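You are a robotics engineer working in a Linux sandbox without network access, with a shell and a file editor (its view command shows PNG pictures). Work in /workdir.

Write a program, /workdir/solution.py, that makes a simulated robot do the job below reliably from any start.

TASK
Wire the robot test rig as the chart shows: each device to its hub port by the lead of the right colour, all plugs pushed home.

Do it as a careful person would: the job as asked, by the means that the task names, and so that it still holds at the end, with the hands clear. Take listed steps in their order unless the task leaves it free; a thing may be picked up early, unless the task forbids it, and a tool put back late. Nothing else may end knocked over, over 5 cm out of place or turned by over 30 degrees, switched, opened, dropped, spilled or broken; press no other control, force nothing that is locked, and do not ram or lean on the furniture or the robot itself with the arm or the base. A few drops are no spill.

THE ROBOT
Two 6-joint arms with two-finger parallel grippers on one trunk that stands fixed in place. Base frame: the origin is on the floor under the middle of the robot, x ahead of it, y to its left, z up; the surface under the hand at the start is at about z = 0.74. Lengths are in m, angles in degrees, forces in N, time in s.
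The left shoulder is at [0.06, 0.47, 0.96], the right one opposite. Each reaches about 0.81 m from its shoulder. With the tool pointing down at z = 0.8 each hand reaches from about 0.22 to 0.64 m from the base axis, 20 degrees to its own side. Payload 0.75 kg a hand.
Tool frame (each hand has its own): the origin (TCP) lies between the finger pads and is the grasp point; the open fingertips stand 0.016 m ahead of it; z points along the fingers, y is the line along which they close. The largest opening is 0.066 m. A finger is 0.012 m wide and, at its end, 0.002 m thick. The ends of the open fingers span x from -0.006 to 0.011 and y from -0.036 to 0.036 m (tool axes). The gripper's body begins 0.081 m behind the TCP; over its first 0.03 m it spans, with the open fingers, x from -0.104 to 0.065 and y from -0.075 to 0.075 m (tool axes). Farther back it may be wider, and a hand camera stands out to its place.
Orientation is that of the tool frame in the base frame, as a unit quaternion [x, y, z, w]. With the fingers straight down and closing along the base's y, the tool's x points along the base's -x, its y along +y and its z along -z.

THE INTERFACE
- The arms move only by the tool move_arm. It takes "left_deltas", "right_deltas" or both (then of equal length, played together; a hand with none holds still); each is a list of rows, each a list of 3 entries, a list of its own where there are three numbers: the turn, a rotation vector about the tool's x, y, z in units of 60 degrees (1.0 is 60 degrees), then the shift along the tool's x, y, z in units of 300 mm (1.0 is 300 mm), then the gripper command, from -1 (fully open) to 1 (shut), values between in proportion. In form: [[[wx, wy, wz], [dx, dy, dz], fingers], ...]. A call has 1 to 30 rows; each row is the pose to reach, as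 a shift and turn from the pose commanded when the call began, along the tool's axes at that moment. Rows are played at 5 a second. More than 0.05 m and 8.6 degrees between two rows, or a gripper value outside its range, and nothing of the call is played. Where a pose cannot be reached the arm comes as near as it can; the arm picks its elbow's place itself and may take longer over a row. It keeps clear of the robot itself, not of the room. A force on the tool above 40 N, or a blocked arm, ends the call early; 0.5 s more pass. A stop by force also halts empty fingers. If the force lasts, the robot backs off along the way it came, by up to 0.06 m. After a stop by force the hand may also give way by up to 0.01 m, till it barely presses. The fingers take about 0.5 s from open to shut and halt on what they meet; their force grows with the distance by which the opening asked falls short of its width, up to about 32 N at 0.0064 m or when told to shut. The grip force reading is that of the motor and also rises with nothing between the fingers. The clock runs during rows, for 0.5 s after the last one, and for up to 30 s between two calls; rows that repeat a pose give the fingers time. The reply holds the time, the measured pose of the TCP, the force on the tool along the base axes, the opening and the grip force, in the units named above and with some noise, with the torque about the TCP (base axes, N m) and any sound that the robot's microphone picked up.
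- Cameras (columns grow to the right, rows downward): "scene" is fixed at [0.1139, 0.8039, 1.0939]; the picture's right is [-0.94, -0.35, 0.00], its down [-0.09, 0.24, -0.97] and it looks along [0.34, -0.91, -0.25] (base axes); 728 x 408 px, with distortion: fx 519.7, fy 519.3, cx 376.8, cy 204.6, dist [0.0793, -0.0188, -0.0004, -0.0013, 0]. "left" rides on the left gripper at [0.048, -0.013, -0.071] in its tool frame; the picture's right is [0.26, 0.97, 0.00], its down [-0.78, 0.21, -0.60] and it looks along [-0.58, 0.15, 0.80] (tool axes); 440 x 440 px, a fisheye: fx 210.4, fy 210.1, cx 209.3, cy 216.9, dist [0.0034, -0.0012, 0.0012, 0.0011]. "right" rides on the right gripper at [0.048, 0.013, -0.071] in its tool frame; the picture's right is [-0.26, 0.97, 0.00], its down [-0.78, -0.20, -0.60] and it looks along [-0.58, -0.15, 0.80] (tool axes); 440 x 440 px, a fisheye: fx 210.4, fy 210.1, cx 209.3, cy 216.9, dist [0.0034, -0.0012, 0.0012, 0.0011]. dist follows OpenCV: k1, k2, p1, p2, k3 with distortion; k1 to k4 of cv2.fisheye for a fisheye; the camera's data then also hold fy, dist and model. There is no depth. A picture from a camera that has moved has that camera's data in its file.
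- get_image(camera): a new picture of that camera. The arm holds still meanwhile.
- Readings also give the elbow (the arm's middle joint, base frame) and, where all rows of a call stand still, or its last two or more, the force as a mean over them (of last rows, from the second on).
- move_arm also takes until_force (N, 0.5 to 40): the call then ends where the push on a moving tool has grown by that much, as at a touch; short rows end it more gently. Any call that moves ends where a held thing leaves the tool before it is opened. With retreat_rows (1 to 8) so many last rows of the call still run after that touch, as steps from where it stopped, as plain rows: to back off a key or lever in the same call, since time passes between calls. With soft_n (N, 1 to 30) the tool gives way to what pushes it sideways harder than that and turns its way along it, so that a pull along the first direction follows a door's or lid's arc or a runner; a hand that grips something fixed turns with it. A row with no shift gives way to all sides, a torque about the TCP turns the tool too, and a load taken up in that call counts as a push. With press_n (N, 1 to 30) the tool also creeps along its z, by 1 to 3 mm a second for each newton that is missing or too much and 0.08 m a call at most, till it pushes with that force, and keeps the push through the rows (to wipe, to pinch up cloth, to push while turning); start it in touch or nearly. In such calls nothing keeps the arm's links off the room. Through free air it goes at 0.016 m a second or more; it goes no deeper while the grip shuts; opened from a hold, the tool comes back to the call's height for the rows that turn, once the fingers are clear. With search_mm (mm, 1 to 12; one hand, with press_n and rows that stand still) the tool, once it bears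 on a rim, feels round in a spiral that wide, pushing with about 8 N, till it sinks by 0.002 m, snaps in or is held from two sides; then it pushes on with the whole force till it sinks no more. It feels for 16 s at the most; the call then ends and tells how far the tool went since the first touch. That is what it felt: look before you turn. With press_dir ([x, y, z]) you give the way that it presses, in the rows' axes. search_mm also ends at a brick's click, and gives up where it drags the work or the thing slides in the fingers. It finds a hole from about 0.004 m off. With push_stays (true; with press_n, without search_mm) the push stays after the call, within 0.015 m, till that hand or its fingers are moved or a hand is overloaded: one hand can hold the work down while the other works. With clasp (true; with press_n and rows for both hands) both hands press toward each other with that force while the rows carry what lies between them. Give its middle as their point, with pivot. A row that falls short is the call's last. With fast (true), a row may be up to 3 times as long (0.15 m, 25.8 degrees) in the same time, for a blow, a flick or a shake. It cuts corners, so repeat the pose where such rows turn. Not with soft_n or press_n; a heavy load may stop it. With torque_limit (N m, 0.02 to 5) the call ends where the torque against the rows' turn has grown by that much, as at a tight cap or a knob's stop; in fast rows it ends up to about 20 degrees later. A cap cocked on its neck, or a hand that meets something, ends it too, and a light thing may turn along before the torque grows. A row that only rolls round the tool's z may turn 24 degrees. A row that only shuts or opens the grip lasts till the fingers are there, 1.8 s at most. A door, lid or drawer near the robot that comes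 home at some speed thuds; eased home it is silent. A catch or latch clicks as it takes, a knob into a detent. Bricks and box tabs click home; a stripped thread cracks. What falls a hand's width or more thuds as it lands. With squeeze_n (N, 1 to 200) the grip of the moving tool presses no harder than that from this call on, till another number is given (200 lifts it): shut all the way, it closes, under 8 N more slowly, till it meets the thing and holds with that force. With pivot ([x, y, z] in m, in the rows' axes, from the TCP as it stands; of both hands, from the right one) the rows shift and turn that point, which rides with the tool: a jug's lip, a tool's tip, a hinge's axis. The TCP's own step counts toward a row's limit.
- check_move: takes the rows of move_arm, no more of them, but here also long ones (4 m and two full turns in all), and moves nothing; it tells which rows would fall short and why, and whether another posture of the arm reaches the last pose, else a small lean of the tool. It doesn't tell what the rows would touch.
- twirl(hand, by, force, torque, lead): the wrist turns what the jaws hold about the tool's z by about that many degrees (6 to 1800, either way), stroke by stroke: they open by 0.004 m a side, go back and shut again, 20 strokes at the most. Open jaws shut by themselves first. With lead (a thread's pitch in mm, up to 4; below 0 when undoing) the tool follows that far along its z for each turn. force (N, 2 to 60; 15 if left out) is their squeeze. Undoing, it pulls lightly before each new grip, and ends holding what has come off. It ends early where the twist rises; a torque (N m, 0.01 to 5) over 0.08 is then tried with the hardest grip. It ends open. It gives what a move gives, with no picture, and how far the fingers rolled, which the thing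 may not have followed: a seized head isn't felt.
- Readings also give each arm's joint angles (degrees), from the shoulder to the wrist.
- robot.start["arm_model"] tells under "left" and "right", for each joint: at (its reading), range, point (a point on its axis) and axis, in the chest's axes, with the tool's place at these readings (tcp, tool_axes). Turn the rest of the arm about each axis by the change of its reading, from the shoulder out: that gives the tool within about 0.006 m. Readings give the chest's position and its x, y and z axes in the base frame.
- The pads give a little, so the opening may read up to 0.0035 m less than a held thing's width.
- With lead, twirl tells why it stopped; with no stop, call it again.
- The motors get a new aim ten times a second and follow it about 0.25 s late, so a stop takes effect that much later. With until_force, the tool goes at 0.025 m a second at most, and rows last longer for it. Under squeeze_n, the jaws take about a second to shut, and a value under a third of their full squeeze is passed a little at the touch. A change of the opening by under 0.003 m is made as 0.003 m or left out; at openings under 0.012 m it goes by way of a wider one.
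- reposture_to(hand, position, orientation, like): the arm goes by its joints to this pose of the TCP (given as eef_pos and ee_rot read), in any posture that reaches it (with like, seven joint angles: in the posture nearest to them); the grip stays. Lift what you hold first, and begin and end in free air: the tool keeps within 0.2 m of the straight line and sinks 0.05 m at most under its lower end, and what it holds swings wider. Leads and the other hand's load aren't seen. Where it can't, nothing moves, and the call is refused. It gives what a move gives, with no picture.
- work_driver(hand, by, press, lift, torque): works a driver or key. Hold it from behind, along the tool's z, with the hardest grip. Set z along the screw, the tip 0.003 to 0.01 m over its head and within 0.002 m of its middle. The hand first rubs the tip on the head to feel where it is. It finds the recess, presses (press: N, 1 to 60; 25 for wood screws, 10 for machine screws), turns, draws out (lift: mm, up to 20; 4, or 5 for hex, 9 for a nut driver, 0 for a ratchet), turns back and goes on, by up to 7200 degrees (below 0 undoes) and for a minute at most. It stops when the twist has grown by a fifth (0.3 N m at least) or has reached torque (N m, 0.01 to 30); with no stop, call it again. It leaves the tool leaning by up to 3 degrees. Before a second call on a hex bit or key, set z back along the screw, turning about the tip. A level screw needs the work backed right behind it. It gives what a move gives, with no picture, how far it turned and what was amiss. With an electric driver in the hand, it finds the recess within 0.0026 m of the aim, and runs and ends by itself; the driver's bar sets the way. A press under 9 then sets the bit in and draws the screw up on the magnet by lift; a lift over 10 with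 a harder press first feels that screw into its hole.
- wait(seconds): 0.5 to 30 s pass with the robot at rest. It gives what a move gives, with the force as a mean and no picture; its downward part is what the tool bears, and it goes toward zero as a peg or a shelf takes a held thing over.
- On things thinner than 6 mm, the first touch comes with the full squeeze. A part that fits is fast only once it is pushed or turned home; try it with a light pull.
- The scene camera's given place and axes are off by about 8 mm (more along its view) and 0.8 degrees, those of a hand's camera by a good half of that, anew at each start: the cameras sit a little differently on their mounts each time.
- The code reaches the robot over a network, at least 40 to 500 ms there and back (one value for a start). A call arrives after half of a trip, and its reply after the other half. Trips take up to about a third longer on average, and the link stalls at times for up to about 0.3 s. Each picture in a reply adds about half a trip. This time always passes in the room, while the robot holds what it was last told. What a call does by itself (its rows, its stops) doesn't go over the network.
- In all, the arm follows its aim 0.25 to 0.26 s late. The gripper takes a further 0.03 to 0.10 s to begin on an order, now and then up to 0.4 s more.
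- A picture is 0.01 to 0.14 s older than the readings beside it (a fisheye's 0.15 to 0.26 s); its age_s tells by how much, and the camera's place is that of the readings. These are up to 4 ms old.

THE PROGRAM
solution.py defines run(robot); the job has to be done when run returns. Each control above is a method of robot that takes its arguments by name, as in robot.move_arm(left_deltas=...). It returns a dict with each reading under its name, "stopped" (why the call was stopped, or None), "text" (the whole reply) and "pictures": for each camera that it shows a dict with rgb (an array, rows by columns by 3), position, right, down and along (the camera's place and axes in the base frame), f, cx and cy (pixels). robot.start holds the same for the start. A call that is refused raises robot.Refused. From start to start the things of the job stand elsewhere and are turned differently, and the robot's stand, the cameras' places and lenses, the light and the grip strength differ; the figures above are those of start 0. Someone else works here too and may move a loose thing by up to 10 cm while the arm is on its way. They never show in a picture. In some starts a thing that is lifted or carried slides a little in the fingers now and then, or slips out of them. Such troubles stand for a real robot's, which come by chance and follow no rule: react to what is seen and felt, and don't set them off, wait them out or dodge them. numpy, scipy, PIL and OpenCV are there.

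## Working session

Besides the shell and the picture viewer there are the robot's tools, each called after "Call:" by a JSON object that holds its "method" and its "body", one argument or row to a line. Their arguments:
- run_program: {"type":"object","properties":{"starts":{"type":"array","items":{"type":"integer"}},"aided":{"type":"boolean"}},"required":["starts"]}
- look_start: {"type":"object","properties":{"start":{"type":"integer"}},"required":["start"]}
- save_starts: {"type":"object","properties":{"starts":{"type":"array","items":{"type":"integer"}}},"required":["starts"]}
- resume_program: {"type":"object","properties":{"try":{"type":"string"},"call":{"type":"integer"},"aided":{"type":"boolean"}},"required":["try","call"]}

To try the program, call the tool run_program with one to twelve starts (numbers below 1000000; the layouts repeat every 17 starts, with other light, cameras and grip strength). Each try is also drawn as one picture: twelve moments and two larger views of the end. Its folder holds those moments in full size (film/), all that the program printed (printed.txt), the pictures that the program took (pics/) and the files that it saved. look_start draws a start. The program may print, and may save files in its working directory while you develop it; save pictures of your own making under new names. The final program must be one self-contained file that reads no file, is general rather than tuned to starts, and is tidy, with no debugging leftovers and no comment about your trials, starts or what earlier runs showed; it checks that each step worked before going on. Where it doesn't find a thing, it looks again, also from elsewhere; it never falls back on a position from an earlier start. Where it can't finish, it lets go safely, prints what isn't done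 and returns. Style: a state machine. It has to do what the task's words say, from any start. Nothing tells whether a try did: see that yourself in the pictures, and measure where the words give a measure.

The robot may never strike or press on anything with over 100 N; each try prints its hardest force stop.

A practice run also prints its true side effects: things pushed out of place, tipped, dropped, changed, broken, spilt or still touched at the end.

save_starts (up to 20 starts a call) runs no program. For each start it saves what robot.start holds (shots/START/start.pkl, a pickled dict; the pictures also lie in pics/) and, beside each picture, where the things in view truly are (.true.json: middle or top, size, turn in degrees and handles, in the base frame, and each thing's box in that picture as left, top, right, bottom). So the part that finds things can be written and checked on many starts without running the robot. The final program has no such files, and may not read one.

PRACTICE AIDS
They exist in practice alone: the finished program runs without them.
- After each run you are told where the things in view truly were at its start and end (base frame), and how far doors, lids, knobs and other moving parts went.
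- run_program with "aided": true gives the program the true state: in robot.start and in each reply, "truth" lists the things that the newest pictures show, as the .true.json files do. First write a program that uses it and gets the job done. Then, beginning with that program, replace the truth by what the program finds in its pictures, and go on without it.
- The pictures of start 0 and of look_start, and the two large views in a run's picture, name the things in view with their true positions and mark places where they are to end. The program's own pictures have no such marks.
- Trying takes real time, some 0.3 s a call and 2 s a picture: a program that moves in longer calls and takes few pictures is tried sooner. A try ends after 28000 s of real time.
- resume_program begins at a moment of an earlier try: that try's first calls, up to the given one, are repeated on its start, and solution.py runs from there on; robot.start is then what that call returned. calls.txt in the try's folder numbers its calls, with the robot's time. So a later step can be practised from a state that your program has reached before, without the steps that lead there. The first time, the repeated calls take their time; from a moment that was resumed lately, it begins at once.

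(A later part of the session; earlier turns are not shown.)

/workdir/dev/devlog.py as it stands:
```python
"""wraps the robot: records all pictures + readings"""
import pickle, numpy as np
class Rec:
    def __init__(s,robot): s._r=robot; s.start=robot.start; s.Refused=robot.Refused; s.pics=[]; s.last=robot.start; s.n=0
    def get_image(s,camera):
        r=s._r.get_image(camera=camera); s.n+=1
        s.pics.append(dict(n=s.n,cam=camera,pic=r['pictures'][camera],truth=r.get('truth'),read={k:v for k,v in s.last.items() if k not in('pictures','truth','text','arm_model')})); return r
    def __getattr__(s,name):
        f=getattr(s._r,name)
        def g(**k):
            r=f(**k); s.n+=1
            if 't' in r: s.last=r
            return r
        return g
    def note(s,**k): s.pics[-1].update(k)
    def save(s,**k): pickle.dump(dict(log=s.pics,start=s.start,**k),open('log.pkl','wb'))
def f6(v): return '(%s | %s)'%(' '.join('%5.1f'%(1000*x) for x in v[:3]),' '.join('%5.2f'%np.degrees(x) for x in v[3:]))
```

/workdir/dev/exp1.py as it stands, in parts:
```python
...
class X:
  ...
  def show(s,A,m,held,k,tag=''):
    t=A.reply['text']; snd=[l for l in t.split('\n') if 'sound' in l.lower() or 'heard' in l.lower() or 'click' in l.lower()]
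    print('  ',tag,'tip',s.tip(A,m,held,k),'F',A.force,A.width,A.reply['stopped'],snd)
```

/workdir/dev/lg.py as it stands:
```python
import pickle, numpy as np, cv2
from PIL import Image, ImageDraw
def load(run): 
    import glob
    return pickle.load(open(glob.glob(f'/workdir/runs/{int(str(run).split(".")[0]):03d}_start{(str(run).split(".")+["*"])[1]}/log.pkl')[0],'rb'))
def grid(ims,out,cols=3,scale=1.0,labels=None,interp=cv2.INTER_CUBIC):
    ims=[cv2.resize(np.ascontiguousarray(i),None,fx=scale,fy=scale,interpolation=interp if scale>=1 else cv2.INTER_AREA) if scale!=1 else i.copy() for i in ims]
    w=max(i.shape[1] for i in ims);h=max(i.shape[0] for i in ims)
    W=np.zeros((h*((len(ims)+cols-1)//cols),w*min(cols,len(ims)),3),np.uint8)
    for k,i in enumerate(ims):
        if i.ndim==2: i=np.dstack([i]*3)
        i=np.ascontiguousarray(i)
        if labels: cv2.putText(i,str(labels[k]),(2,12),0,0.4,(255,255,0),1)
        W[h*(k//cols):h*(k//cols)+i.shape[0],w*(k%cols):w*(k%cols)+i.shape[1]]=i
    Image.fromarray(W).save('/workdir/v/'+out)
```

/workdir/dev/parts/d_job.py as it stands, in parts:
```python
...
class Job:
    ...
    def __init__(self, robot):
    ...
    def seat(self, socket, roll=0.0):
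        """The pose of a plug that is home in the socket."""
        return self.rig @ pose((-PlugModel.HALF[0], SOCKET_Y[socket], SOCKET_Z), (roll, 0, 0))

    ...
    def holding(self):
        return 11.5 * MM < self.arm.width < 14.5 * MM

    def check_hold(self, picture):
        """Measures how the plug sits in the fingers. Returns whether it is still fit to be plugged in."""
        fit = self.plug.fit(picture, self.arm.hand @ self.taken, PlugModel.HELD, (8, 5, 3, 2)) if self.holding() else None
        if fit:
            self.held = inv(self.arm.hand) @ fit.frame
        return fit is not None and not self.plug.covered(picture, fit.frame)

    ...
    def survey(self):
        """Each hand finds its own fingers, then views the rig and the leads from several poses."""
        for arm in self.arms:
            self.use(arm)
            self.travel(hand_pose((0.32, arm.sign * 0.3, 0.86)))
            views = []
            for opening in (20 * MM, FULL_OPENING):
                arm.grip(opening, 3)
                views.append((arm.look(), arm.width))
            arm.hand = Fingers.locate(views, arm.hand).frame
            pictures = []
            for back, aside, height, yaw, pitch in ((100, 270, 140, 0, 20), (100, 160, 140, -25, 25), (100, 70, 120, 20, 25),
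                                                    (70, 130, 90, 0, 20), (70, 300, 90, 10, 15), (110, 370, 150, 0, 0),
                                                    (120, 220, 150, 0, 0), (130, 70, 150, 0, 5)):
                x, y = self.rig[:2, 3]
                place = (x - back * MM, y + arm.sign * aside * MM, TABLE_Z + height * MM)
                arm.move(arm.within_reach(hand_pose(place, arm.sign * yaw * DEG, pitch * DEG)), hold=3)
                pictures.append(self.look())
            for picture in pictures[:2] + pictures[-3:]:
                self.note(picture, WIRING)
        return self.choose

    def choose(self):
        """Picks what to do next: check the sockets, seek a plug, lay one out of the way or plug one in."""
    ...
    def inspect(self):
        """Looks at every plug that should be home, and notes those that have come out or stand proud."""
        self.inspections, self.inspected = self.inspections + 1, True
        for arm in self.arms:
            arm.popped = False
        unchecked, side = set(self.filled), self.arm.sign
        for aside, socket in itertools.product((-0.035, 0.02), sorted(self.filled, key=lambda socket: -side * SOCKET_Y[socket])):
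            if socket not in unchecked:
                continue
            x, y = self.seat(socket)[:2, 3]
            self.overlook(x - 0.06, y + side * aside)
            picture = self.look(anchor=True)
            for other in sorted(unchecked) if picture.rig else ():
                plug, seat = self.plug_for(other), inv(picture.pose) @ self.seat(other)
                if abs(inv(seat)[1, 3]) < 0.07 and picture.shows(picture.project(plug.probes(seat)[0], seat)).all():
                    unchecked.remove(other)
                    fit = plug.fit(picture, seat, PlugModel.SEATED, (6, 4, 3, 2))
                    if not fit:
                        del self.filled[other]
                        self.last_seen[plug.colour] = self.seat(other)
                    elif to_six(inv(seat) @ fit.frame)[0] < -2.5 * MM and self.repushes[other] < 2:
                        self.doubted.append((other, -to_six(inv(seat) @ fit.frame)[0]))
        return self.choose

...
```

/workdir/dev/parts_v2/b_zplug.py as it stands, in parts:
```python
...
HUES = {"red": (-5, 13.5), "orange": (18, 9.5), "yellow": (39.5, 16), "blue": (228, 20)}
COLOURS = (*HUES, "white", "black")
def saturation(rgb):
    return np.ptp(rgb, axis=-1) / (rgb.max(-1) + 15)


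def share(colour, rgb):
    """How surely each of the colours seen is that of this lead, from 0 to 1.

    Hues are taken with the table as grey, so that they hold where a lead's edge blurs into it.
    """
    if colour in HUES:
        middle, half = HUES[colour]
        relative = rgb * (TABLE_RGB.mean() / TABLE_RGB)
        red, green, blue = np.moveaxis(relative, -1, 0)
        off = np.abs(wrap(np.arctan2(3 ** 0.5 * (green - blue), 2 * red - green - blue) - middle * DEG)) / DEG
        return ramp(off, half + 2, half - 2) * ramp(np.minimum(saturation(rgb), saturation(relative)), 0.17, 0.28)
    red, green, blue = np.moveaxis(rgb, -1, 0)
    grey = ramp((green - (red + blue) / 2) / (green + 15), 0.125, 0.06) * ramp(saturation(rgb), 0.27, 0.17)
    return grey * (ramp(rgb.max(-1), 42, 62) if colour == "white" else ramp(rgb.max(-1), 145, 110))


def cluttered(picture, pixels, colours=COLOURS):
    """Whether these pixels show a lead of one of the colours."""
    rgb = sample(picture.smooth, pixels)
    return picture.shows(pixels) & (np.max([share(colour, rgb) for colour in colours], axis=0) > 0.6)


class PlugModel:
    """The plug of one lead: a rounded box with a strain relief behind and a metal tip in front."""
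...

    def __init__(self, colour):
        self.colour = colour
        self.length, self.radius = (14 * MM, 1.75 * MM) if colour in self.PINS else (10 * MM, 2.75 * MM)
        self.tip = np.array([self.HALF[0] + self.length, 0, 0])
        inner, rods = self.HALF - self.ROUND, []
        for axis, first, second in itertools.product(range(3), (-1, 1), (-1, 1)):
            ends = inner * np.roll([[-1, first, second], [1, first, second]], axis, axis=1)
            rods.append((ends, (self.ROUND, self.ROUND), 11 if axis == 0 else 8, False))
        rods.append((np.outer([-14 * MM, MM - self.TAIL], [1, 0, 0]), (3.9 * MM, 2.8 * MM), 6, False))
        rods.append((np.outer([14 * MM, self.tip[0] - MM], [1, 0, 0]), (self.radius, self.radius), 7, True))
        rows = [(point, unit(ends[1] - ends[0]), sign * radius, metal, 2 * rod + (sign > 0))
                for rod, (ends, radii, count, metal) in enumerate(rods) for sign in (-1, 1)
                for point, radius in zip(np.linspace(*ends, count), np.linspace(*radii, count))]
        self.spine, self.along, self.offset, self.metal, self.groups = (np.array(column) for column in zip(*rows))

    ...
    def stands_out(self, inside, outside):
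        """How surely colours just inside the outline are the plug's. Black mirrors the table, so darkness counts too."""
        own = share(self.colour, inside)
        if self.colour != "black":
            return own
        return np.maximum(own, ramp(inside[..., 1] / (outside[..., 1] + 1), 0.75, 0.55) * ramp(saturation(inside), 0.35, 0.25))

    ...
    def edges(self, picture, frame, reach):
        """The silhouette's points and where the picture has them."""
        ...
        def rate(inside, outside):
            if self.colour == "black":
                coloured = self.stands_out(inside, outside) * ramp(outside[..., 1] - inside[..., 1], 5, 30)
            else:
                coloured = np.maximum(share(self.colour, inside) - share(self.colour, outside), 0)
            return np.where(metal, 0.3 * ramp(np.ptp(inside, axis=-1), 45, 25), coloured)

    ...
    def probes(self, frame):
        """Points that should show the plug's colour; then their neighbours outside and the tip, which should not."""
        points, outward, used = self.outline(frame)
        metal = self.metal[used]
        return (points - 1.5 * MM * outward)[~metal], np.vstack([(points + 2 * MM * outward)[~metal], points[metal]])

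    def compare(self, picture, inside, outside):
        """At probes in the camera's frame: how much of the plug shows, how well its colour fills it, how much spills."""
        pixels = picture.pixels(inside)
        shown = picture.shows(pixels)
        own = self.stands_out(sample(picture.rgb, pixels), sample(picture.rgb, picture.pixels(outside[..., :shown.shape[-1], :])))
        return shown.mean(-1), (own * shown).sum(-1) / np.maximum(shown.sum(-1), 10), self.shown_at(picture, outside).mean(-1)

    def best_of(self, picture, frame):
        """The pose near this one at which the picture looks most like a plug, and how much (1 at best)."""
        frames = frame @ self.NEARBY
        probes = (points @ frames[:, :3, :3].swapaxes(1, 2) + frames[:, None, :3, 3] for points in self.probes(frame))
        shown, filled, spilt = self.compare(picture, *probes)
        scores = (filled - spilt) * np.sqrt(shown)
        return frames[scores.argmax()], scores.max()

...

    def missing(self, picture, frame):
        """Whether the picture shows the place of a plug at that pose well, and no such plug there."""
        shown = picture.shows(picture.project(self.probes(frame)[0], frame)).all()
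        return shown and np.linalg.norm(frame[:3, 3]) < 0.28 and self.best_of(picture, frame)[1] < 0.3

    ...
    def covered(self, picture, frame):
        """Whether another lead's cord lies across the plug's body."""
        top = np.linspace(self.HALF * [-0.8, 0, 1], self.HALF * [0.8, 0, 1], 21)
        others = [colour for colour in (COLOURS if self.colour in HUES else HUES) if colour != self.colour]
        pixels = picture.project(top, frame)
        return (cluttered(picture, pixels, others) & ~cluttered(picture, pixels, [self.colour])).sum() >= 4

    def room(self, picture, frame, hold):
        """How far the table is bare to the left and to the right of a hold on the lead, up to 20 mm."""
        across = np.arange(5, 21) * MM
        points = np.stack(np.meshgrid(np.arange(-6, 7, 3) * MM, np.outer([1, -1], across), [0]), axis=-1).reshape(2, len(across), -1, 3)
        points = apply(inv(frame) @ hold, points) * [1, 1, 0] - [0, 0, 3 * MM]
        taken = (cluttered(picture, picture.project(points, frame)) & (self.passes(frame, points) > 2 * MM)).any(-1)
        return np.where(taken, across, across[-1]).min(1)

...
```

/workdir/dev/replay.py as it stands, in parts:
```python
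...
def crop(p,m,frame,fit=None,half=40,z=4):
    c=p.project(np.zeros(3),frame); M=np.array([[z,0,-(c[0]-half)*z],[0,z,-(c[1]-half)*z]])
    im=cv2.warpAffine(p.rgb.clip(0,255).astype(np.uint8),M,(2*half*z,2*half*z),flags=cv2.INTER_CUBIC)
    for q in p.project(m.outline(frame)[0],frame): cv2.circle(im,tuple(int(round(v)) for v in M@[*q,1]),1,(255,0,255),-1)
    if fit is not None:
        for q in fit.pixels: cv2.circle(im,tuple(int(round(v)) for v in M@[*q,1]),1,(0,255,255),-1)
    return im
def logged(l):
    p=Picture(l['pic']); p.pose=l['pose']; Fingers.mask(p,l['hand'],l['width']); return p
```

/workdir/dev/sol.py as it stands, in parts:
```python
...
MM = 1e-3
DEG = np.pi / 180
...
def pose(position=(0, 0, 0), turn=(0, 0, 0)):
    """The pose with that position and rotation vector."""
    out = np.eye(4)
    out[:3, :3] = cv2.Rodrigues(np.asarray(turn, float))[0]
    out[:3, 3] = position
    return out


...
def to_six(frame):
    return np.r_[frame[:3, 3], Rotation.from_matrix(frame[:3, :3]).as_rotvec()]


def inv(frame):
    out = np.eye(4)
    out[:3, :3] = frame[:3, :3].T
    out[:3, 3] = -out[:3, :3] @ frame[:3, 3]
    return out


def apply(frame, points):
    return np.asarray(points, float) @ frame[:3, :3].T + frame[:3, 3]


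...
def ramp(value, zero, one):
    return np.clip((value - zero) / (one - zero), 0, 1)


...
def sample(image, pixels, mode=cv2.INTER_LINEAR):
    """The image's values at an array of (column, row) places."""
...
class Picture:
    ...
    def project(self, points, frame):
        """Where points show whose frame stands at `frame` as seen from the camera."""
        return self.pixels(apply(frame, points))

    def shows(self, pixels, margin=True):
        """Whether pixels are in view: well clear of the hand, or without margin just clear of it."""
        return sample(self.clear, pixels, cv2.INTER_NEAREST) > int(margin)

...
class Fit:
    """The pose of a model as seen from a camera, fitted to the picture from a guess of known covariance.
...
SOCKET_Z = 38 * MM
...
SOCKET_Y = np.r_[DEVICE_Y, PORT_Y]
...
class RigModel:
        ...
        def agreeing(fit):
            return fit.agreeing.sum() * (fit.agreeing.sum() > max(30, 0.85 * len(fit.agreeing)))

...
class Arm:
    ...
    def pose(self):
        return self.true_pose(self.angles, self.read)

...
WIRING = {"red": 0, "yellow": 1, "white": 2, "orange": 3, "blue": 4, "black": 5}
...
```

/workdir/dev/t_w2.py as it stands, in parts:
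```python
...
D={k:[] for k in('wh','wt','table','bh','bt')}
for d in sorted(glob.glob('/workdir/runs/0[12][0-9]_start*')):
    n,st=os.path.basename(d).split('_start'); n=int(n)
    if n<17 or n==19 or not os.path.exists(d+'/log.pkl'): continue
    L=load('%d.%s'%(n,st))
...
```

View /workdir/v/a.png

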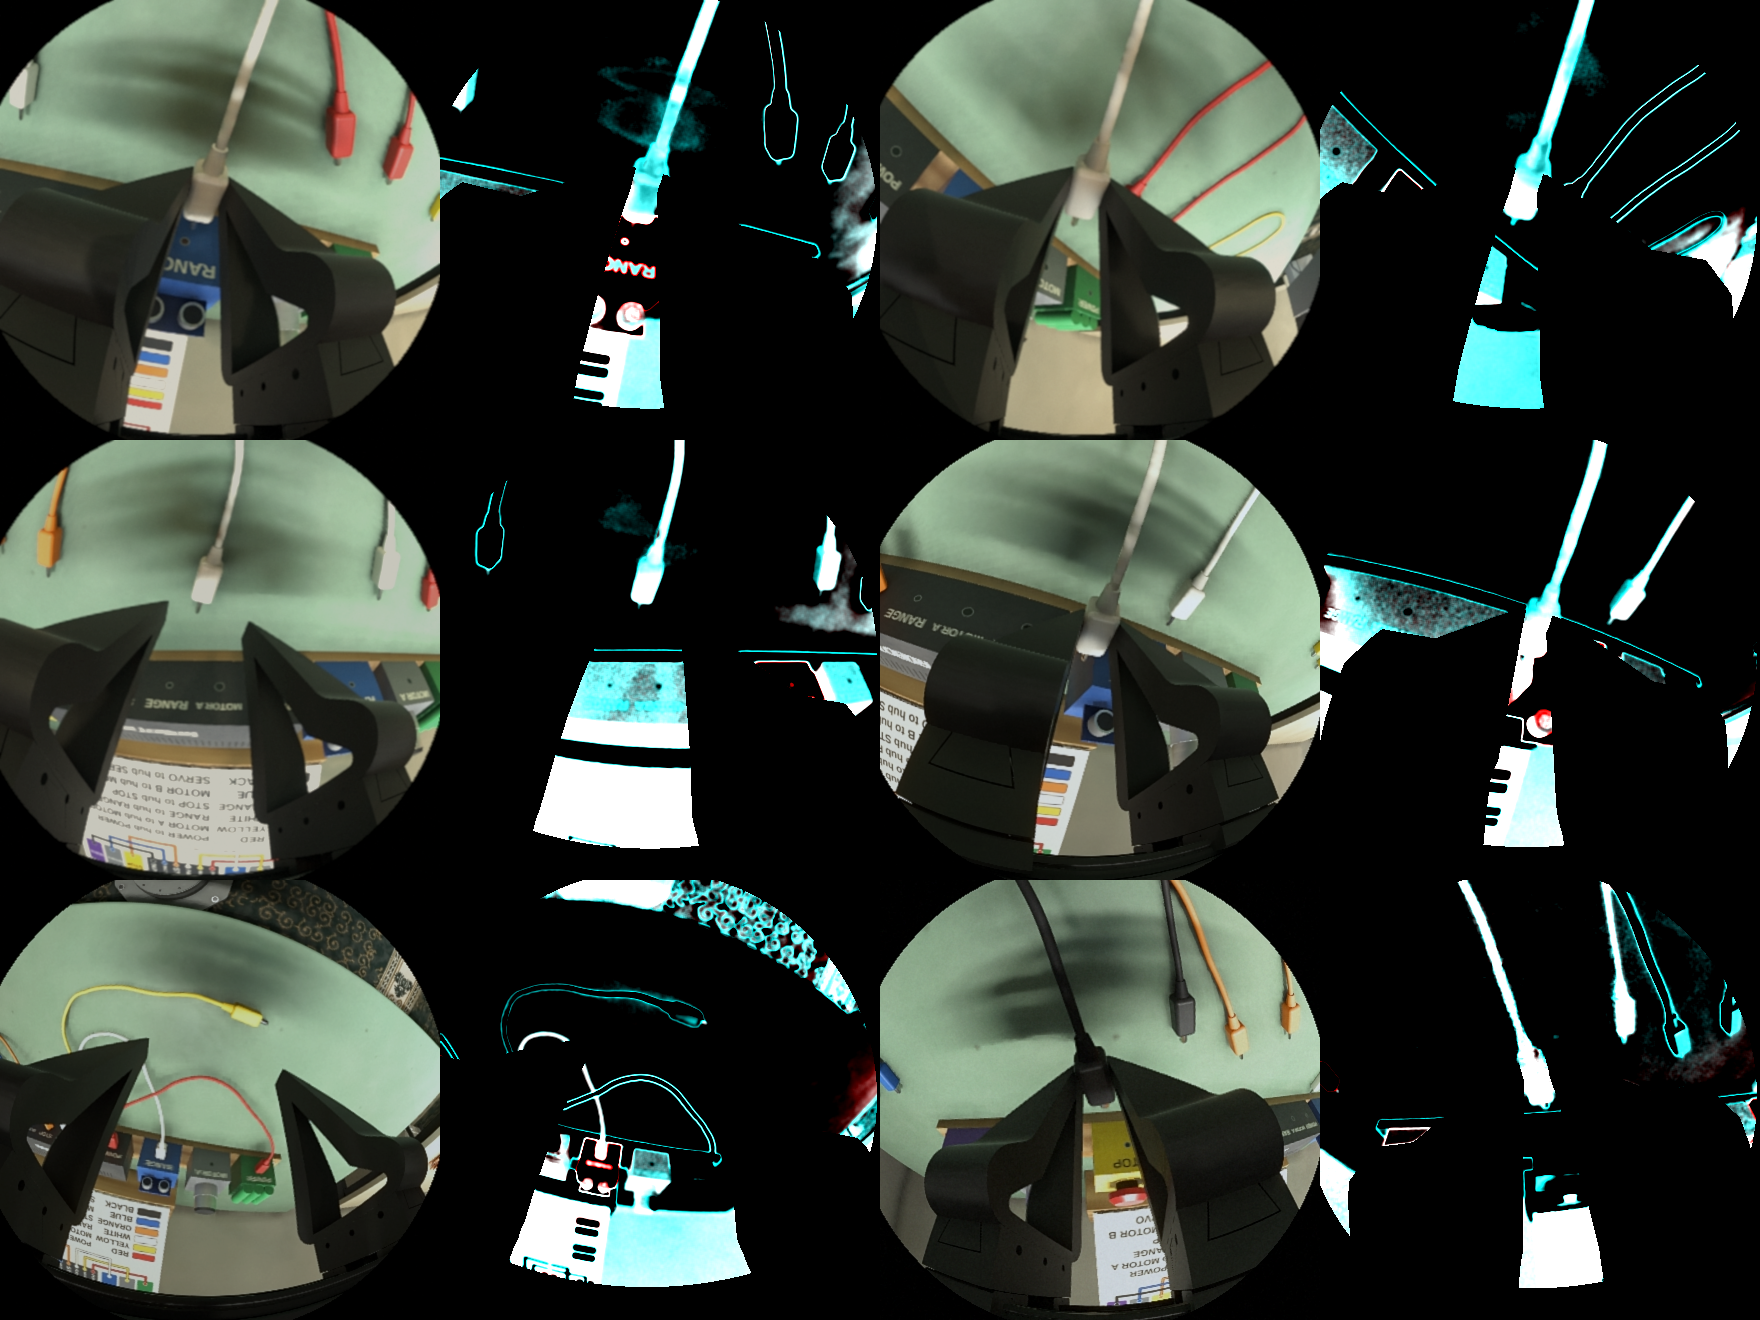

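```bash
cd /workdir/dev; python3 - <<'E'
p='parts/b_zplug.py'; s=open(p).read()
s=s.replace('''def share(colour, rgb):
    """How surely each of the colours seen is that of this lead, from 0 to 1.

    Hues are taken with the table as grey, so that they hold where a lead's edge blurs into it.
    """''','''def share(colour, rgb, shaded=False):
    """How surely each of the colours seen is that of this lead, from 0 to 1.

    Hues are taken with the table as grey, so that they hold where a lead's edge blurs into it.
    `shaded` by the fingers, white and black take on the tone of the room.
    """''')
s=s.replace('''    grey = ramp((green - (red + blue) / 2) / (green + 15), 0.125, 0.06) * ramp(saturation(rgb), 0.27, 0.17)
''','''    if shaded:
        grey = ramp((green - red) / (green + 15), 0.12, 0.07) * ramp(saturation(rgb), 0.36, 0.28)
    else:
        grey = ramp((green - (red + blue) / 2) / (green + 15), 0.125, 0.06) * ramp(saturation(rgb), 0.27, 0.17)
''')
s=s.replace('''    def __init__(self, colour):
        self.colour = colour
''','''    def __init__(self, colour, shaded=False):
        self.colour, self.shaded = colour, shaded
''')
s=s.replace("own = share(self.colour, inside)\n","own = share(self.colour, inside, self.shaded)\n")
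s=s.replace("coloured = np.maximum(share(self.colour, inside) - share(self.colour, outside), 0)","coloured = np.maximum(self.stands_out(inside, outside) - share(self.colour, outside), 0)")
s=s.replace("return (cluttered(picture, pixels, others) & ~cluttered(picture, pixels, [self.colour])).sum() >= 4","return (cluttered(picture, pixels, others) & (share(self.colour, sample(picture.smooth, pixels), self.shaded) < 0.6)).sum() >= 4")
open(p,'w').write(s)
p='parts/d_job.py'; s=open(p).read()
s=s.replace('''        fit = self.plug.fit(picture, self.arm.hand @ self.taken, PlugModel.HELD, (8, 5, 3, 2)) if self.holding() else None
''','''        plug = PlugModel(self.plug.colour, shaded=True)
        fit = plug.fit(picture, self.arm.hand @ self.taken, plug.HELD, (8, 5, 3, 2)) if self.holding() else None
''')
s=s.replace("return fit is not None and not self.plug.covered(picture, fit.frame)","return fit is not None and not plug.covered(picture, fit.frame)")
open(p,'w').write(s)
E
sh build.sh; cat > t_w4.py <<'E'
from replay import *
import glob,os
np.set_printoptions(precision=2,suppress=True,linewidth=200)
R=collections.defaultdict(list)
for d in sorted(glob.glob('/workdir/runs/0[12][0-9]_start*')):
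    n,st=os.path.basename(d).split('_start'); n=int(n)
    if n<17 or n==19 or not os.path.exists(d+'/log.pkl'): continue
    L=load('%d.%s'%(n,st))
    for i,l in enumerate(L['log']):
        if 'plug' not in l: continue
        col=l['colour']; p=logged(l); m=PlugModel(col,True); fr=l['plug']
        f=Fit(p,fr,m.HELD,lambda frame,reach:m.edges(p,frame,reach),(8,5,3,2))
        sh,fi,sp=m.compare(p,*(apply(f.frame,q) for q in m.probes(f.frame)))
        top=np.linspace(m.HALF*[-0.8,0,1],m.HALF*[0.8,0,1],21); px=p.project(top,f.frame)
        others=[c for c in (COLOURS if col in HUES else HUES) if c!=col]
        cov=(cluttered(p,px,others)&(share(col,sample(p.smooth,px),True)<.6)).sum()
        R[col].append([f.agreeing.sum(),sh,fi,sp,cov,*np.abs(to_six(inv(fr)@f.frame)[:3])*1000])
        if fi<.7 or cov>1 or f.agreeing.sum()<16: print(n,st,i,col,l['tag'],np.array(R[col][-1]))
for c,v in R.items(): print(c,len(v),'min',np.min(v,0),'med',np.median(v,0),'max',np.max(v,0))
E
python3 t_w4.py
```

```text
18 23 49 orange grasp [14.    0.44  1.    0.09  0.    0.22  0.04  0.19]
18 23 103 yellow grasp [13.    0.56  0.8   0.03  0.    0.03  0.03  0.01]
18 23 104 yellow carry [14.    0.57  0.93  0.05  0.    0.3   0.09  0.14]
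18 23 108 yellow carry [13.    0.52  0.91  0.06  0.    0.19  0.12  0.03]
18 23 119 yellow grasp [14.    0.44  0.7   0.04  0.    0.06  0.02  0.07]
18 23 124 yellow carry [12.    0.55  0.89  0.03  0.    0.52  0.12  0.32]
18 23 127 yellow grasp [3.   0.62 0.69 0.12 0.   2.26 0.54 0.23]
18 23 134 yellow grasp [9.   0.4  0.67 0.08 0.   0.2  0.03 0.25]
18 23 145 yellow grasp [9.   0.55 0.82 0.07 0.   0.07 0.48 0.01]
20 25 57 black carry [15.    0.31  1.    0.02  0.    0.    0.03  0.03]
orange 78 min [14.    0.33  0.96  0.    0.    0.    0.    0.  ] med [25.    0.44  1.    0.04  0.    0.22  0.05  0.16] max [37.    0.53  1.    0.17  0.    1.05  0.25  0.68]
black 48 min [15.    0.3   0.93  0.    0.    0.    0.    0.02] med [27.5   0.44  1.    0.03  0.    0.19  0.04  0.23] max [34.    0.55  1.    0.1   0.    0.81  0.25  0.86]
blue 50 min [20.    0.36  0.89  0.    0.    0.01  0.    0.  ] med [25.    0.42  1.    0.02  0.    0.12  0.03  0.12] max [38.    0.52  1.    0.05  0.    0.55  0.21  0.47]
white 75 min [20.    0.34  0.83  0.    0.    0.01  0.    0.  ] med [29.    0.43  1.    0.02  0.    0.22  0.06  0.15] max [39.    0.55  1.    0.07  0.    2.13  0.28  0.54]
red 52 min [17.    0.37  0.94  0.    0.    0.01  0.    0.01] med [25.    0.42  1.    0.02  0.    0.14  0.03  0.11] max [31.    0.52  1.    0.06  0.    0.51  0.18  0.52]
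yellow 75 min [3.   0.34 0.67 0.01 0.   0.   0.   0.  ] med [23.    0.47  1.    0.04  0.    0.11  0.04  0.12] max [34.    0.62  1.    0.12  0.    2.26  0.54  0.49]
```

```bash
cd /workdir/dev; cat > t_insp.py <<'E'
from replay import *
import glob,os,sys
np.set_printoptions(precision=1,suppress=True,linewidth=200)
WIR=list(WIRING); R=collections.defaultdict(list); ims=[];lab=[]
for d in sorted(glob.glob('/workdir/runs/0[1-9][0-9]_start*')):
    n,st=os.path.basename(d).split('_start'); n=int(n)
    if n<int(sys.argv[1]) or n==19 or not os.path.exists(d+'/log.pkl'): continue
    L=load('%d.%s'%(n,st))
    for i,l in enumerate(L['log']):
        if l.get('tag')!='inspect' or not l['rigfit']: continue
        p=logged(l)
        for k in l['filled']:
            m=PlugModel(WIR[k%6]); seat=inv(p.pose)@l['rig']@pose((-.013,SOCKET_Y[k],SOCKET_Z))
            if abs(inv(seat)[1,3])<.07 and p.shows(p.project(m.probes(seat)[0],seat)).all():
                f=m.fit(p,seat,m.SEATED,(6,4,3,2))
                x=to_six(inv(seat)@f.frame)[0]*1000 if f else np.nan
                R[m.colour].append(x)
                if not abs(x)<1.5:
                    print(n,st,i,k,m.colour,round(x,1),f and f.agreeing.sum(),f and round(f.likeness,2),inv(seat)[:3,3]*1000)
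                    ims.append(crop(p,m,f.frame if f else seat,f,30,5)); lab.append('%d.%s %d %.1f'%(n,st,i,x))
for c,v in R.items(): print(c,len(v),np.nanpercentile(v,[0,10,50,90,100]))
if ims: grid(ims[:15],'a.png',cols=5,labels=lab[:15])
E
python3 t_insp.py 17
```

```text
17 3 199 9 orange nan None None [-130.9  -16.1  158.3]
18 19 101 11 black -1.5 27 0.55 [-111.3   50.1  159.8]
18 19 103 5 black -2.9 28 0.86 [-114.2  -26.7  163.2]
18 20 98 9 orange -2.0 25 0.21 [-131.   -20.   156.1]
18 20 98 10 blue -1.6 49 0.84 [-131.    20.   156.1]
18 23 154 9 orange -1.6 31 0.49 [-115.5  -16.4  157.9]
20 24 95 8 white -1.7 33 0.54 [-118.2    9.   164.4]
20 27 119 9 orange -4.5 23 0.34 [-115.2  -12.   157.6]
20 27 120 10 blue -2.1 44 0.39 [-149.8   -6.2  150.1]
20 27 127 10 blue -1.8 48 0.84 [-142.9   15.1  151.8]
red 24 [-1.3 -1.  -0.8 -0.5 -0.3]
yellow 23 [-1.  -0.9 -0.5  0.1  0.3]
white 26 [-1.7 -1.1 -0.6 -0.4 -0.2]
orange 23 [-4.5 -1.6 -0.8 -0.4 -0. ]
blue 26 [-2.1 -1.3 -0.6 -0.5 -0.5]
black 25 [-2.9 -1.4 -0.9 -0.5 -0.3]
```

View /workdir/v/a.png

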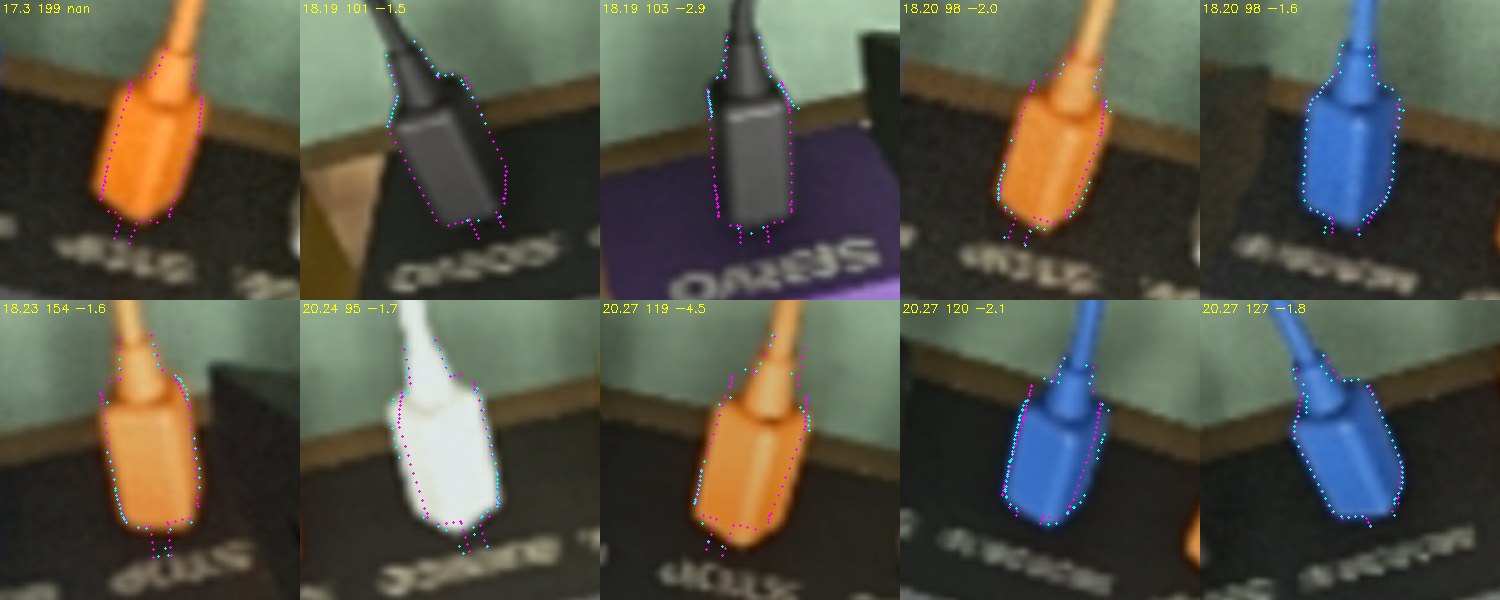

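```bash
cd /workdir/dev; python3 - <<'E'
p='parts/b_zplug.py'; s=open(p).read()
s=s.replace('''    def missing(self, picture, frame):''','''    def standing_out(self, picture, seat):
        """How far the plug stands out of its seat in a socket, however it is rolled, or None where it doesn't show."""
        fits = [self.fit(picture, seat @ pose(turn=(roll * DEG, 0, 0)), self.SEATED, (6, 4, 3, 2)) for roll in (0, 22, 45, 68)]
        best = max(filter(None, fits), key=lambda fit: fit.likeness + fit.outlined, default=None)
        return best and -to_six(inv(seat) @ best.frame)[0]

    def missing(self, picture, frame):''')
s=s.replace("def standing_out(","def protrusion(")
open(p,'w').write(s)
p='parts/d_job.py'; s=open(p).read()
old=s[s.index("                    unchecked.remove(other)\n"):s.index("        return self.choose\n\n    def retake")]
s=s.replace(old,'''                    proud = plug.protrusion(picture, seat)
                    if proud is None and not plug.missing(picture, seat):
                        continue
                    unchecked.remove(other)
                    if proud is None:
                        del self.filled[other]
                        self.last_seen[plug.colour] = self.seat(other)
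                    elif proud > 3 * MM and self.repushes[other] < 2:
                        self.doubted.append((other, proud))
''')
s=s.replace('''        return fit is not None and not plug.covered(picture, fit.frame)
''','''        last_resort = self.visits[plug.colour] > 0.7 * self.MOST_VISITS and self.holding()
        return last_resort or fit is not None and not plug.covered(picture, fit.frame)
''')
open(p,'w').write(s)
s=open('t_insp.py').read()
s=s.replace("f=m.fit(p,seat,m.SEATED,(6,4,3,2))","f=max(filter(None,[m.fit(p,seat@pose(turn=(r*DEG,0,0)),m.SEATED,(6,4,3,2)) for r in (0,22,45,68)]),key=lambda f:f.likeness+f.outlined,default=None)")
open('t_insp.py','w').write(s)
E
sh build.sh; python3 t_insp.py 17
cat > t_miss.py <<'E'
from replay import *
import glob,os,sys
np.set_printoptions(precision=2,suppress=True,linewidth=200)
WIR=list(WIRING); R=collections.defaultdict(list)
for run in ('20.24','20.26','20.27','18.19','17.3'):
    L=load(run)
    for i,l in enumerate(L['log']):
        if l.get('tag') not in('inspect','release','withdraw') or not l['rigfit']: continue
        p=logged(l)
        for k in range(12):
            m=PlugModel(WIR[k%6]); seat=inv(p.pose)@l['rig']@pose((-.013,SOCKET_Y[k],SOCKET_Z))
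            if abs(inv(seat)[1,3])<.07 and p.shows(p.project(m.probes(seat)[0],seat)).all():
                if k in l['filled']: R[m.colour,'in'].append((m.best_of(p,seat)[1],0))
                else: R[m.colour,'out'].append((m.best_of(p,seat)[1],m.protrusion(p,seat) is not None))
for c,v in sorted(R.items()): print(c,len(v),np.percentile(np.array(v)[:,0],[0,10,50,90,100]),np.array(v)[:,1].sum())
E
python3 t_miss.py
```

```text
17 3 196 7 yellow -1.6 14 0.33 [-119.6  -56.6  159.7]
17 3 199 9 orange -1.9 12 0.22 [-130.9  -16.1  158.3]
18 19 103 5 black -2.9 28 0.86 [-114.2  -26.7  163.2]
18 19 110 7 yellow -1.8 18 0.53 [-114.7  -13.7  153.9]
20 24 95 8 white -1.6 58 0.81 [-118.2    9.   164.4]
20 26 158 7 yellow -2.3 14 0.44 [-113.2   27.7  153.5]
20 27 120 11 black -1.8 25 0.44 [-149.8   33.8  150.1]
20 27 127 11 black -1.6 21 0.47 [-142.9   55.1  151.8]
red 24 [-1.3 -1.1 -0.8 -0.4 -0.2]
yellow 23 [-2.3 -1.6 -0.6 -0.2  0.3]
white 26 [-1.6 -1.  -0.6 -0.4 -0.2]
orange 23 [-1.9 -1.4 -0.7 -0.3  0.7]
blue 26 [-1.4 -1.2 -0.6 -0.4  0.3]
black 25 [-2.9 -1.5 -1.  -0.7 -0.3]
('black', 'in') 32 [0.4  0.47 0.57 0.88 0.92] 0.0
('black', 'out') 17 [0.09 0.12 0.19 0.23 0.24] 0.0
('blue', 'in') 26 [0.58 0.67 0.83 0.91 0.94] 0.0
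('blue', 'out') 28 [0. 0. 0. 0. 0.] 0.0
('orange', 'in') 35 [0.42 0.47 0.61 0.84 0.92] 0.0
('orange', 'out') 21 [0.07 0.07 0.08 0.12 0.17] 0.0
('red', 'in') 29 [0.56 0.66 0.71 0.92 0.95] 0.0
('red', 'out') 22 [0. 0. 0. 0. 0.] 0.0
('white', 'in') 37 [0.53 0.62 0.82 0.87 0.89] 0.0
('white', 'out') 22 [0.01 0.02 0.05 0.08 0.09] 0.0
('yellow', 'in') 24 [0.5  0.51 0.57 0.62 0.75] 0.0
('yellow', 'out') 28 [0.01 0.06 0.1  0.13 0.14] 0.0
```

Call:
{"method": "run_program", "body": {
  "starts": [28,29,30,31,32,33],
  "aided": true
}}

```text
start 28: the program ran to its end; ended at 1051 s after 584 calls; force stops 1, the hardest at 40 N; side effects: none; picture: runs/021_start28/film.png
truly, at the start (base frame, m): red lead middle [0.264, 0.128, 0.743]; red plug middle [0.365, 0.168, 0.747], turned -85.0 degrees; red plug middle [0.371, 0.107, 0.747], turned -85.0 degrees; yellow lead middle [0.397, 0.263, 0.743]; yellow plug middle [0.482, 0.331, 0.747], turned -68.0 degrees; yellow plug middle [0.505, 0.273, 0.747], turned -68.0 degrees; white lead middle [0.358, 0.084, 0.743]; white plug middle [0.471, 0.106, 0.747], turned -120.0 degrees; white plug middle [0.44, 0.053, 0.747], turned -120.0 degrees; orange lead middle [0.403, -0.197, 0.743]; orange plug middle [0.474, -0.112, 0.747], turned -56.0 degrees; orange plug middle [0.509, -0.164, 0.747], turned -56.0 degrees; blue lead middle [0.405, -0.424, 0.743]; blue plug middle [0.505, -0.381, 0.747], turned -83.0 degrees; blue plug middle [0.512, -0.443, 0.747], turned -83.0 degrees; black lead middle [0.32, -0.319, 0.743]
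truly, at the end (base frame, m): red lead middle [0.442, 0.167, 0.76]; red plug middle [0.525, 0.285, 0.778], turned -90.0 degrees; red plug middle [0.525, 0.05, 0.778], turned -90.0 degrees; yellow lead middle [0.433, 0.107, 0.76]; yellow plug middle [0.525, 0.205, 0.778], turned -90.0 degrees; yellow plug middle [0.525, 0.01, 0.778], turned -90.0 degrees; white lead middle [0.437, 0.027, 0.761]; white plug middle [0.527, 0.125, 0.778], turned -90.0 degrees; white plug middle [0.527, -0.03, 0.778], turned -91.0 degrees; orange lead middle [0.428, -0.148, 0.759]; orange plug middle [0.527, -0.07, 0.778], turned -89.0 degrees; orange plug middle [0.527, -0.225, 0.778], turned -90.0 degrees; blue lead middle [0.432, -0.208, 0.762]; blue plug middle [0.524, -0.111, 0.778], turned -88.0 degrees; blue plug middle [0.525, -0.305, 0.778], turned -90.0 degrees; black lead middle [0.441, -0.267, 0.762]
filled 12 real 723 s t 1050.7 {'grasp': 24, 'set_down': 12, 'tug': 3, 'enter': 12, 'push': 12, 'inspect': 1} pops 0

start 29: the program ran to its end; ended at 1983 s after 1174 calls; force stops 1, the hardest at 40 N; side effects: rig orange lead was torn off its end; picture: runs/021_start29/film.png
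truly, at the start (base frame, m): red lead middle [0.255, 0.247, 0.743]; red plug middle [0.353, 0.295, 0.747], turned -81.0 degrees; red plug middle [0.363, 0.234, 0.747], turned -81.0 degrees; yellow lead middle [0.331, 0.372, 0.743]; yellow plug middle [0.439, 0.388, 0.747], turned -98.0 degrees; yellow plug middle [0.43, 0.327, 0.747], turned -98.0 degrees; white lead middle [0.316, 0.055, 0.744]; white plug middle [0.397, 0.129, 0.747], turned -64.0 degrees; white plug middle [0.426, 0.074, 0.747], turned -65.0 degrees; orange lead middle [0.251, -0.013, 0.743]; orange plug middle [0.336, 0.058, 0.747], turned -68.0 degrees; orange plug middle [0.361, 0.002, 0.747], turned -65.0 degrees; blue lead middle [0.302, -0.314, 0.743]; blue plug middle [0.381, -0.24, 0.747], turned -63.0 degrees; blue plug middle [0.409, -0.295, 0.747], turned -63.0 degrees; black lead middle [0.282, -0.069, 0.745]
truly, at the end (base frame, m): red lead middle [0.391, 0.268, 0.762]; red plug middle [0.475, 0.385, 0.778], turned -89.0 degrees; red plug middle [0.475, 0.15, 0.778], turned -90.0 degrees; yellow lead middle [0.394, 0.207, 0.773]; yellow plug middle [0.475, 0.11, 0.778], turned -90.0 degrees; yellow plug middle [0.475, 0.305, 0.778], turned -90.0 degrees; white lead middle [0.378, 0.123, 0.756]; white plug middle [0.477, 0.225, 0.778], turned -89.0 degrees; white plug middle [0.407, 0.106, 0.751], turned -41.0 degrees; orange lead middle [0.387, -0.035, 0.756]; orange plug middle [0.477, 0.03, 0.778], turned -90.0 degrees; orange plug middle [0.477, -0.125, 0.778], turned -91.0 degrees; blue lead middle [0.383, -0.109, 0.76]; blue plug middle [0.474, -0.011, 0.778], turned -88.0 degrees; blue plug middle [0.475, -0.205, 0.778], turned -90.0 degrees; black lead middle [0.39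, -0.164, 0.758]
Not done: the white lead is not plugged in at both ends.
filled 11 real 1460 s t 1982.6 {'search': 9, 'grasp': 43, 'set_down': 35, 'enter': 23, 'push': 22, 'tug': 8, 'inspect': 1} pops 0

start 30: the program ran to its end; ended at 849 s after 539 calls; force stops 0; side effects: none; picture: runs/021_start30/film.png
truly, at the start (base frame, m): red lead middle [0.306, 0.3, 0.743]; red plug middle [0.4, 0.354, 0.747], turned -77.0 degrees; red plug middle [0.415, 0.294, 0.747], turned -77.0 degrees; yellow lead middle [0.275, 0.427, 0.743]; yellow plug middle [0.38, 0.453, 0.747], turned -93.0 degrees; yellow plug middle [0.377, 0.391, 0.747], turned -93.0 degrees; white lead middle [0.339, 0.192, 0.743]; white plug middle [0.442, 0.233, 0.747], turned -85.0 degrees; white plug middle [0.447, 0.172, 0.747], turned -85.0 degrees; orange lead middle [0.372, 0.008, 0.743]; orange plug middle [0.451, 0.086, 0.747], turned -62.0 degrees; orange plug middle [0.48, 0.031, 0.747], turned -62.0 degrees; blue lead middle [0.279, -0.243, 0.743]; blue plug middle [0.383, -0.211, 0.747], turned -90.0 degrees; blue plug middle [0.384, -0.273, 0.747], turned -90.0 degrees; black lead middle [0.336, -0.12, 0.743]
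truly, at the end (base frame, m): red lead middle [0.441, 0.317, 0.762]; red plug middle [0.525, 0.435, 0.778], turned -90.0 degrees; red plug middle [0.525, 0.2, 0.778], turned -91.0 degrees; yellow lead middle [0.432, 0.257, 0.761]; yellow plug middle [0.524, 0.355, 0.777], turned -89.0 degrees; yellow plug middle [0.525, 0.16, 0.778], turned -90.0 degrees; white lead middle [0.428, 0.198, 0.759]; white plug middle [0.527, 0.275, 0.778], turned -90.0 degrees; white plug middle [0.527, 0.12, 0.778], turned -90.0 degrees; orange lead middle [0.428, 0.002, 0.759]; orange plug middle [0.527, 0.08, 0.778], turned -90.0 degrees; orange plug middle [0.527, -0.075, 0.778], turned -90.0 degrees; blue lead middle [0.432, -0.059, 0.763]; blue plug middle [0.524, 0.039, 0.778], turned -87.0 degrees; blue plug middle [0.525, -0.155, 0.778], turned -89.0 degrees; black lead middle [0.441, -0.117, 0.763]
filled 12 real 616 s t 848.5 {'grasp': 21, 'set_down': 9, 'tug': 1, 'enter': 13, 'push': 12, 'search': 1, 'inspect': 1} pops 0

start 31: the program ran to its end; ended at 1196 s after 636 calls; force stops 2, the hardest at 60 N; side effects: none; picture: runs/021_start31/film.png
truly, at the start (base frame, m): red lead middle [0.35, 0.166, 0.743]; red plug middle [0.459, 0.158, 0.747], turned -111.0 degrees; red plug middle [0.437, 0.1, 0.747], turned -111.0 degrees; yellow lead middle [0.398, 0.359, 0.743]; yellow plug middle [0.5, 0.322, 0.747], turned -126.0 degrees; yellow plug middle [0.463, 0.272, 0.747], turned -126.0 degrees; white lead middle [0.357, -0.053, 0.743]; white plug middle [0.447, 0.012, 0.747], turned -70.0 degrees; white plug middle [0.468, -0.046, 0.747], turned -70.0 degrees; orange lead middle [0.386, -0.179, 0.749]; orange plug middle [0.472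, -0.112, 0.747], turned -68.0 degrees; orange plug middle [0.496, -0.17, 0.747], turned -68.0 degrees; blue lead middle [0.401, -0.426, 0.743]; blue plug middle [0.476, -0.348, 0.747], turned -61.0 degrees; blue plug middle [0.507, -0.402, 0.747], turned -61.0 degrees; black lead middle [0.317, -0.216, 0.743]
truly, at the end (base frame, m): red lead middle [0.441, 0.168, 0.761]; red plug middle [0.525, 0.285, 0.778], turned -90.0 degrees; red plug middle [0.524, 0.051, 0.778], turned -93.0 degrees; yellow lead middle [0.433, 0.111, 0.76]; yellow plug middle [0.525, 0.205, 0.778], turned -91.0 degrees; yellow plug middle [0.524, 0.011, 0.778], turned -94.0 degrees; white lead middle [0.428, 0.048, 0.759]; white plug middle [0.527, 0.125, 0.778], turned -90.0 degrees; white plug middle [0.527, -0.03, 0.778], turned -91.0 degrees; orange lead middle [0.43, -0.15, 0.76]; orange plug middle [0.527, -0.07, 0.778], turned -89.0 degrees; orange plug middle [0.527, -0.225, 0.778], turned -90.0 degrees; blue lead middle [0.432, -0.208, 0.764]; blue plug middle [0.524, -0.111, 0.778], turned -88.0 degrees; blue plug middle [0.525, -0.305, 0.778], turned -90.0 degrees; black lead middle [0.443, -0.267, 0.759]
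filled 12 real 775 s t 1195.8 {'grasp': 22, 'set_down': 11, 'tug': 3, 'enter': 12, 'push': 12, 'search': 1, 'inspect': 3, 'retake': 3} pops 0

start 32: the program ran to its end; ended at 846 s after 531 calls; force stops 1, the hardest at 40 N; side effects: none; picture: runs/021_start32/film.png
truly, at the start (base frame, m): red lead middle [0.322, 0.325, 0.743]; red plug middle [0.426, 0.356, 0.747], turned -90.0 degrees; red plug middle [0.426, 0.294, 0.747], turned -90.0 degrees; yellow lead middle [0.34, 0.414, 0.743]; yellow plug middle [0.437, 0.462, 0.747], turned -80.0 degrees; yellow plug middle [0.448, 0.401, 0.747], turned -80.0 degrees; white lead middle [0.37, 0.2, 0.743]; white plug middle [0.476, 0.233, 0.747], turned -89.0 degrees; white plug middle [0.477, 0.171, 0.747], turned -89.0 degrees; orange lead middle [0.36, 0.079, 0.743]; orange plug middle [0.471, 0.082, 0.747], turned -105.0 degrees; orange plug middle [0.455, 0.022, 0.747], turned -105.0 degrees; blue lead middle [0.29, -0.24, 0.743]; blue plug middle [0.374, -0.17, 0.747], turned -67.0 degrees; blue plug middle [0.398, -0.227, 0.747], turned -67.0 degrees; black lead middle [0.32, -0.078, 0.743]
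truly, at the end (base frame, m): red lead middle [0.441, 0.318, 0.762]; red plug middle [0.525, 0.435, 0.778], turned -90.0 degrees; red plug middle [0.525, 0.2, 0.778], turned -91.0 degrees; yellow lead middle [0.433, 0.257, 0.762]; yellow plug middle [0.525, 0.355, 0.778], turned -90.0 degrees; yellow plug middle [0.525, 0.16, 0.778], turned -91.0 degrees; white lead middle [0.428, 0.198, 0.759]; white plug middle [0.527, 0.275, 0.778], turned -90.0 degrees; white plug middle [0.527, 0.12, 0.778], turned -91.0 degrees; orange lead middle [0.428, 0.002, 0.759]; orange plug middle [0.527, 0.08, 0.778], turned -90.0 degrees; orange plug middle [0.527, -0.075, 0.778], turned -91.0 degrees; blue lead middle [0.432, -0.058, 0.763]; blue plug middle [0.524, 0.039, 0.778], turned -87.0 degrees; blue plug middle [0.525, -0.155, 0.778], turned -90.0 degrees; black lead middle [0.441, -0.116, 0.763]
filled 12 real 626 s t 845.6 {'grasp': 21, 'set_down': 9, 'tug': 2, 'enter': 12, 'push': 12, 'search': 1, 'inspect': 1} pops 0

start 33: the program ran to its end; ended at 914 s after 514 calls; force stops 1, the hardest at 40 N; side effects: none; picture: runs/021_start33/film.png
truly, at the start (base frame, m): red lead middle [0.256, 0.055, 0.742]; red plug middle [0.33, 0.135, 0.747], turned -59.0 degrees; red plug middle [0.362, 0.082, 0.747], turned -59.0 degrees; yellow lead middle [0.276, 0.297, 0.743]; yellow plug middle [0.368, 0.355, 0.747], turned -74.0 degrees; yellow plug middle [0.385, 0.296, 0.747], turned -74.0 degrees; white lead middle [0.322, 0.082, 0.747]; white plug middle [0.435, 0.078, 0.747], turned -114.0 degrees; white plug middle [0.409, 0.021, 0.747], turned -114.0 degrees; orange lead middle [0.369, -0.046, 0.743]; orange plug middle [0.479,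 -0.056, 0.747], turned -111.0 degrees; orange plug middle [0.457, -0.114, 0.747], turned -111.0 degrees; blue lead middle [0.399, -0.436, 0.743]; blue plug middle [0.476, -0.359, 0.747], turned -62.0 degrees; blue plug middle [0.505, -0.413, 0.747], turned -62.0 degrees; black lead middle [0.34, -0.251, 0.743]
truly, at the end (base frame, m): red lead middle [0.442, 0.217, 0.759]; red plug middle [0.525, 0.335, 0.778], turned -90.0 degrees; red plug middle [0.525, 0.1, 0.778], turned -90.0 degrees; yellow lead middle [0.433, 0.157, 0.76]; yellow plug middle [0.525, 0.255, 0.778], turned -90.0 degrees; yellow plug middle [0.525, 0.06, 0.778], turned -90.0 degrees; white lead middle [0.428, 0.091, 0.762]; white plug middle [0.527, 0.175, 0.778], turned -90.0 degrees; white plug middle [0.527, 0.02, 0.778], turned -91.0 degrees; orange lead middle [0.428, -0.097, 0.759]; orange plug middle [0.527, -0.02, 0.778], turned -89.0 degrees; orange plug middle [0.527, -0.175, 0.778], turned -90.0 degrees; blue lead middle [0.433, -0.157, 0.761]; blue plug middle [0.525, -0.061, 0.778], turned -89.0 degrees; blue plug middle [0.525, -0.255, 0.778], turned -90.0 degrees; black lead middle [0.441, -0.217, 0.762]
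filled 12 real 649 s t 914.2 {'grasp': 20, 'set_down': 8, 'tug': 2, 'enter': 12, 'push': 12, 'inspect': 1} pops 0
```

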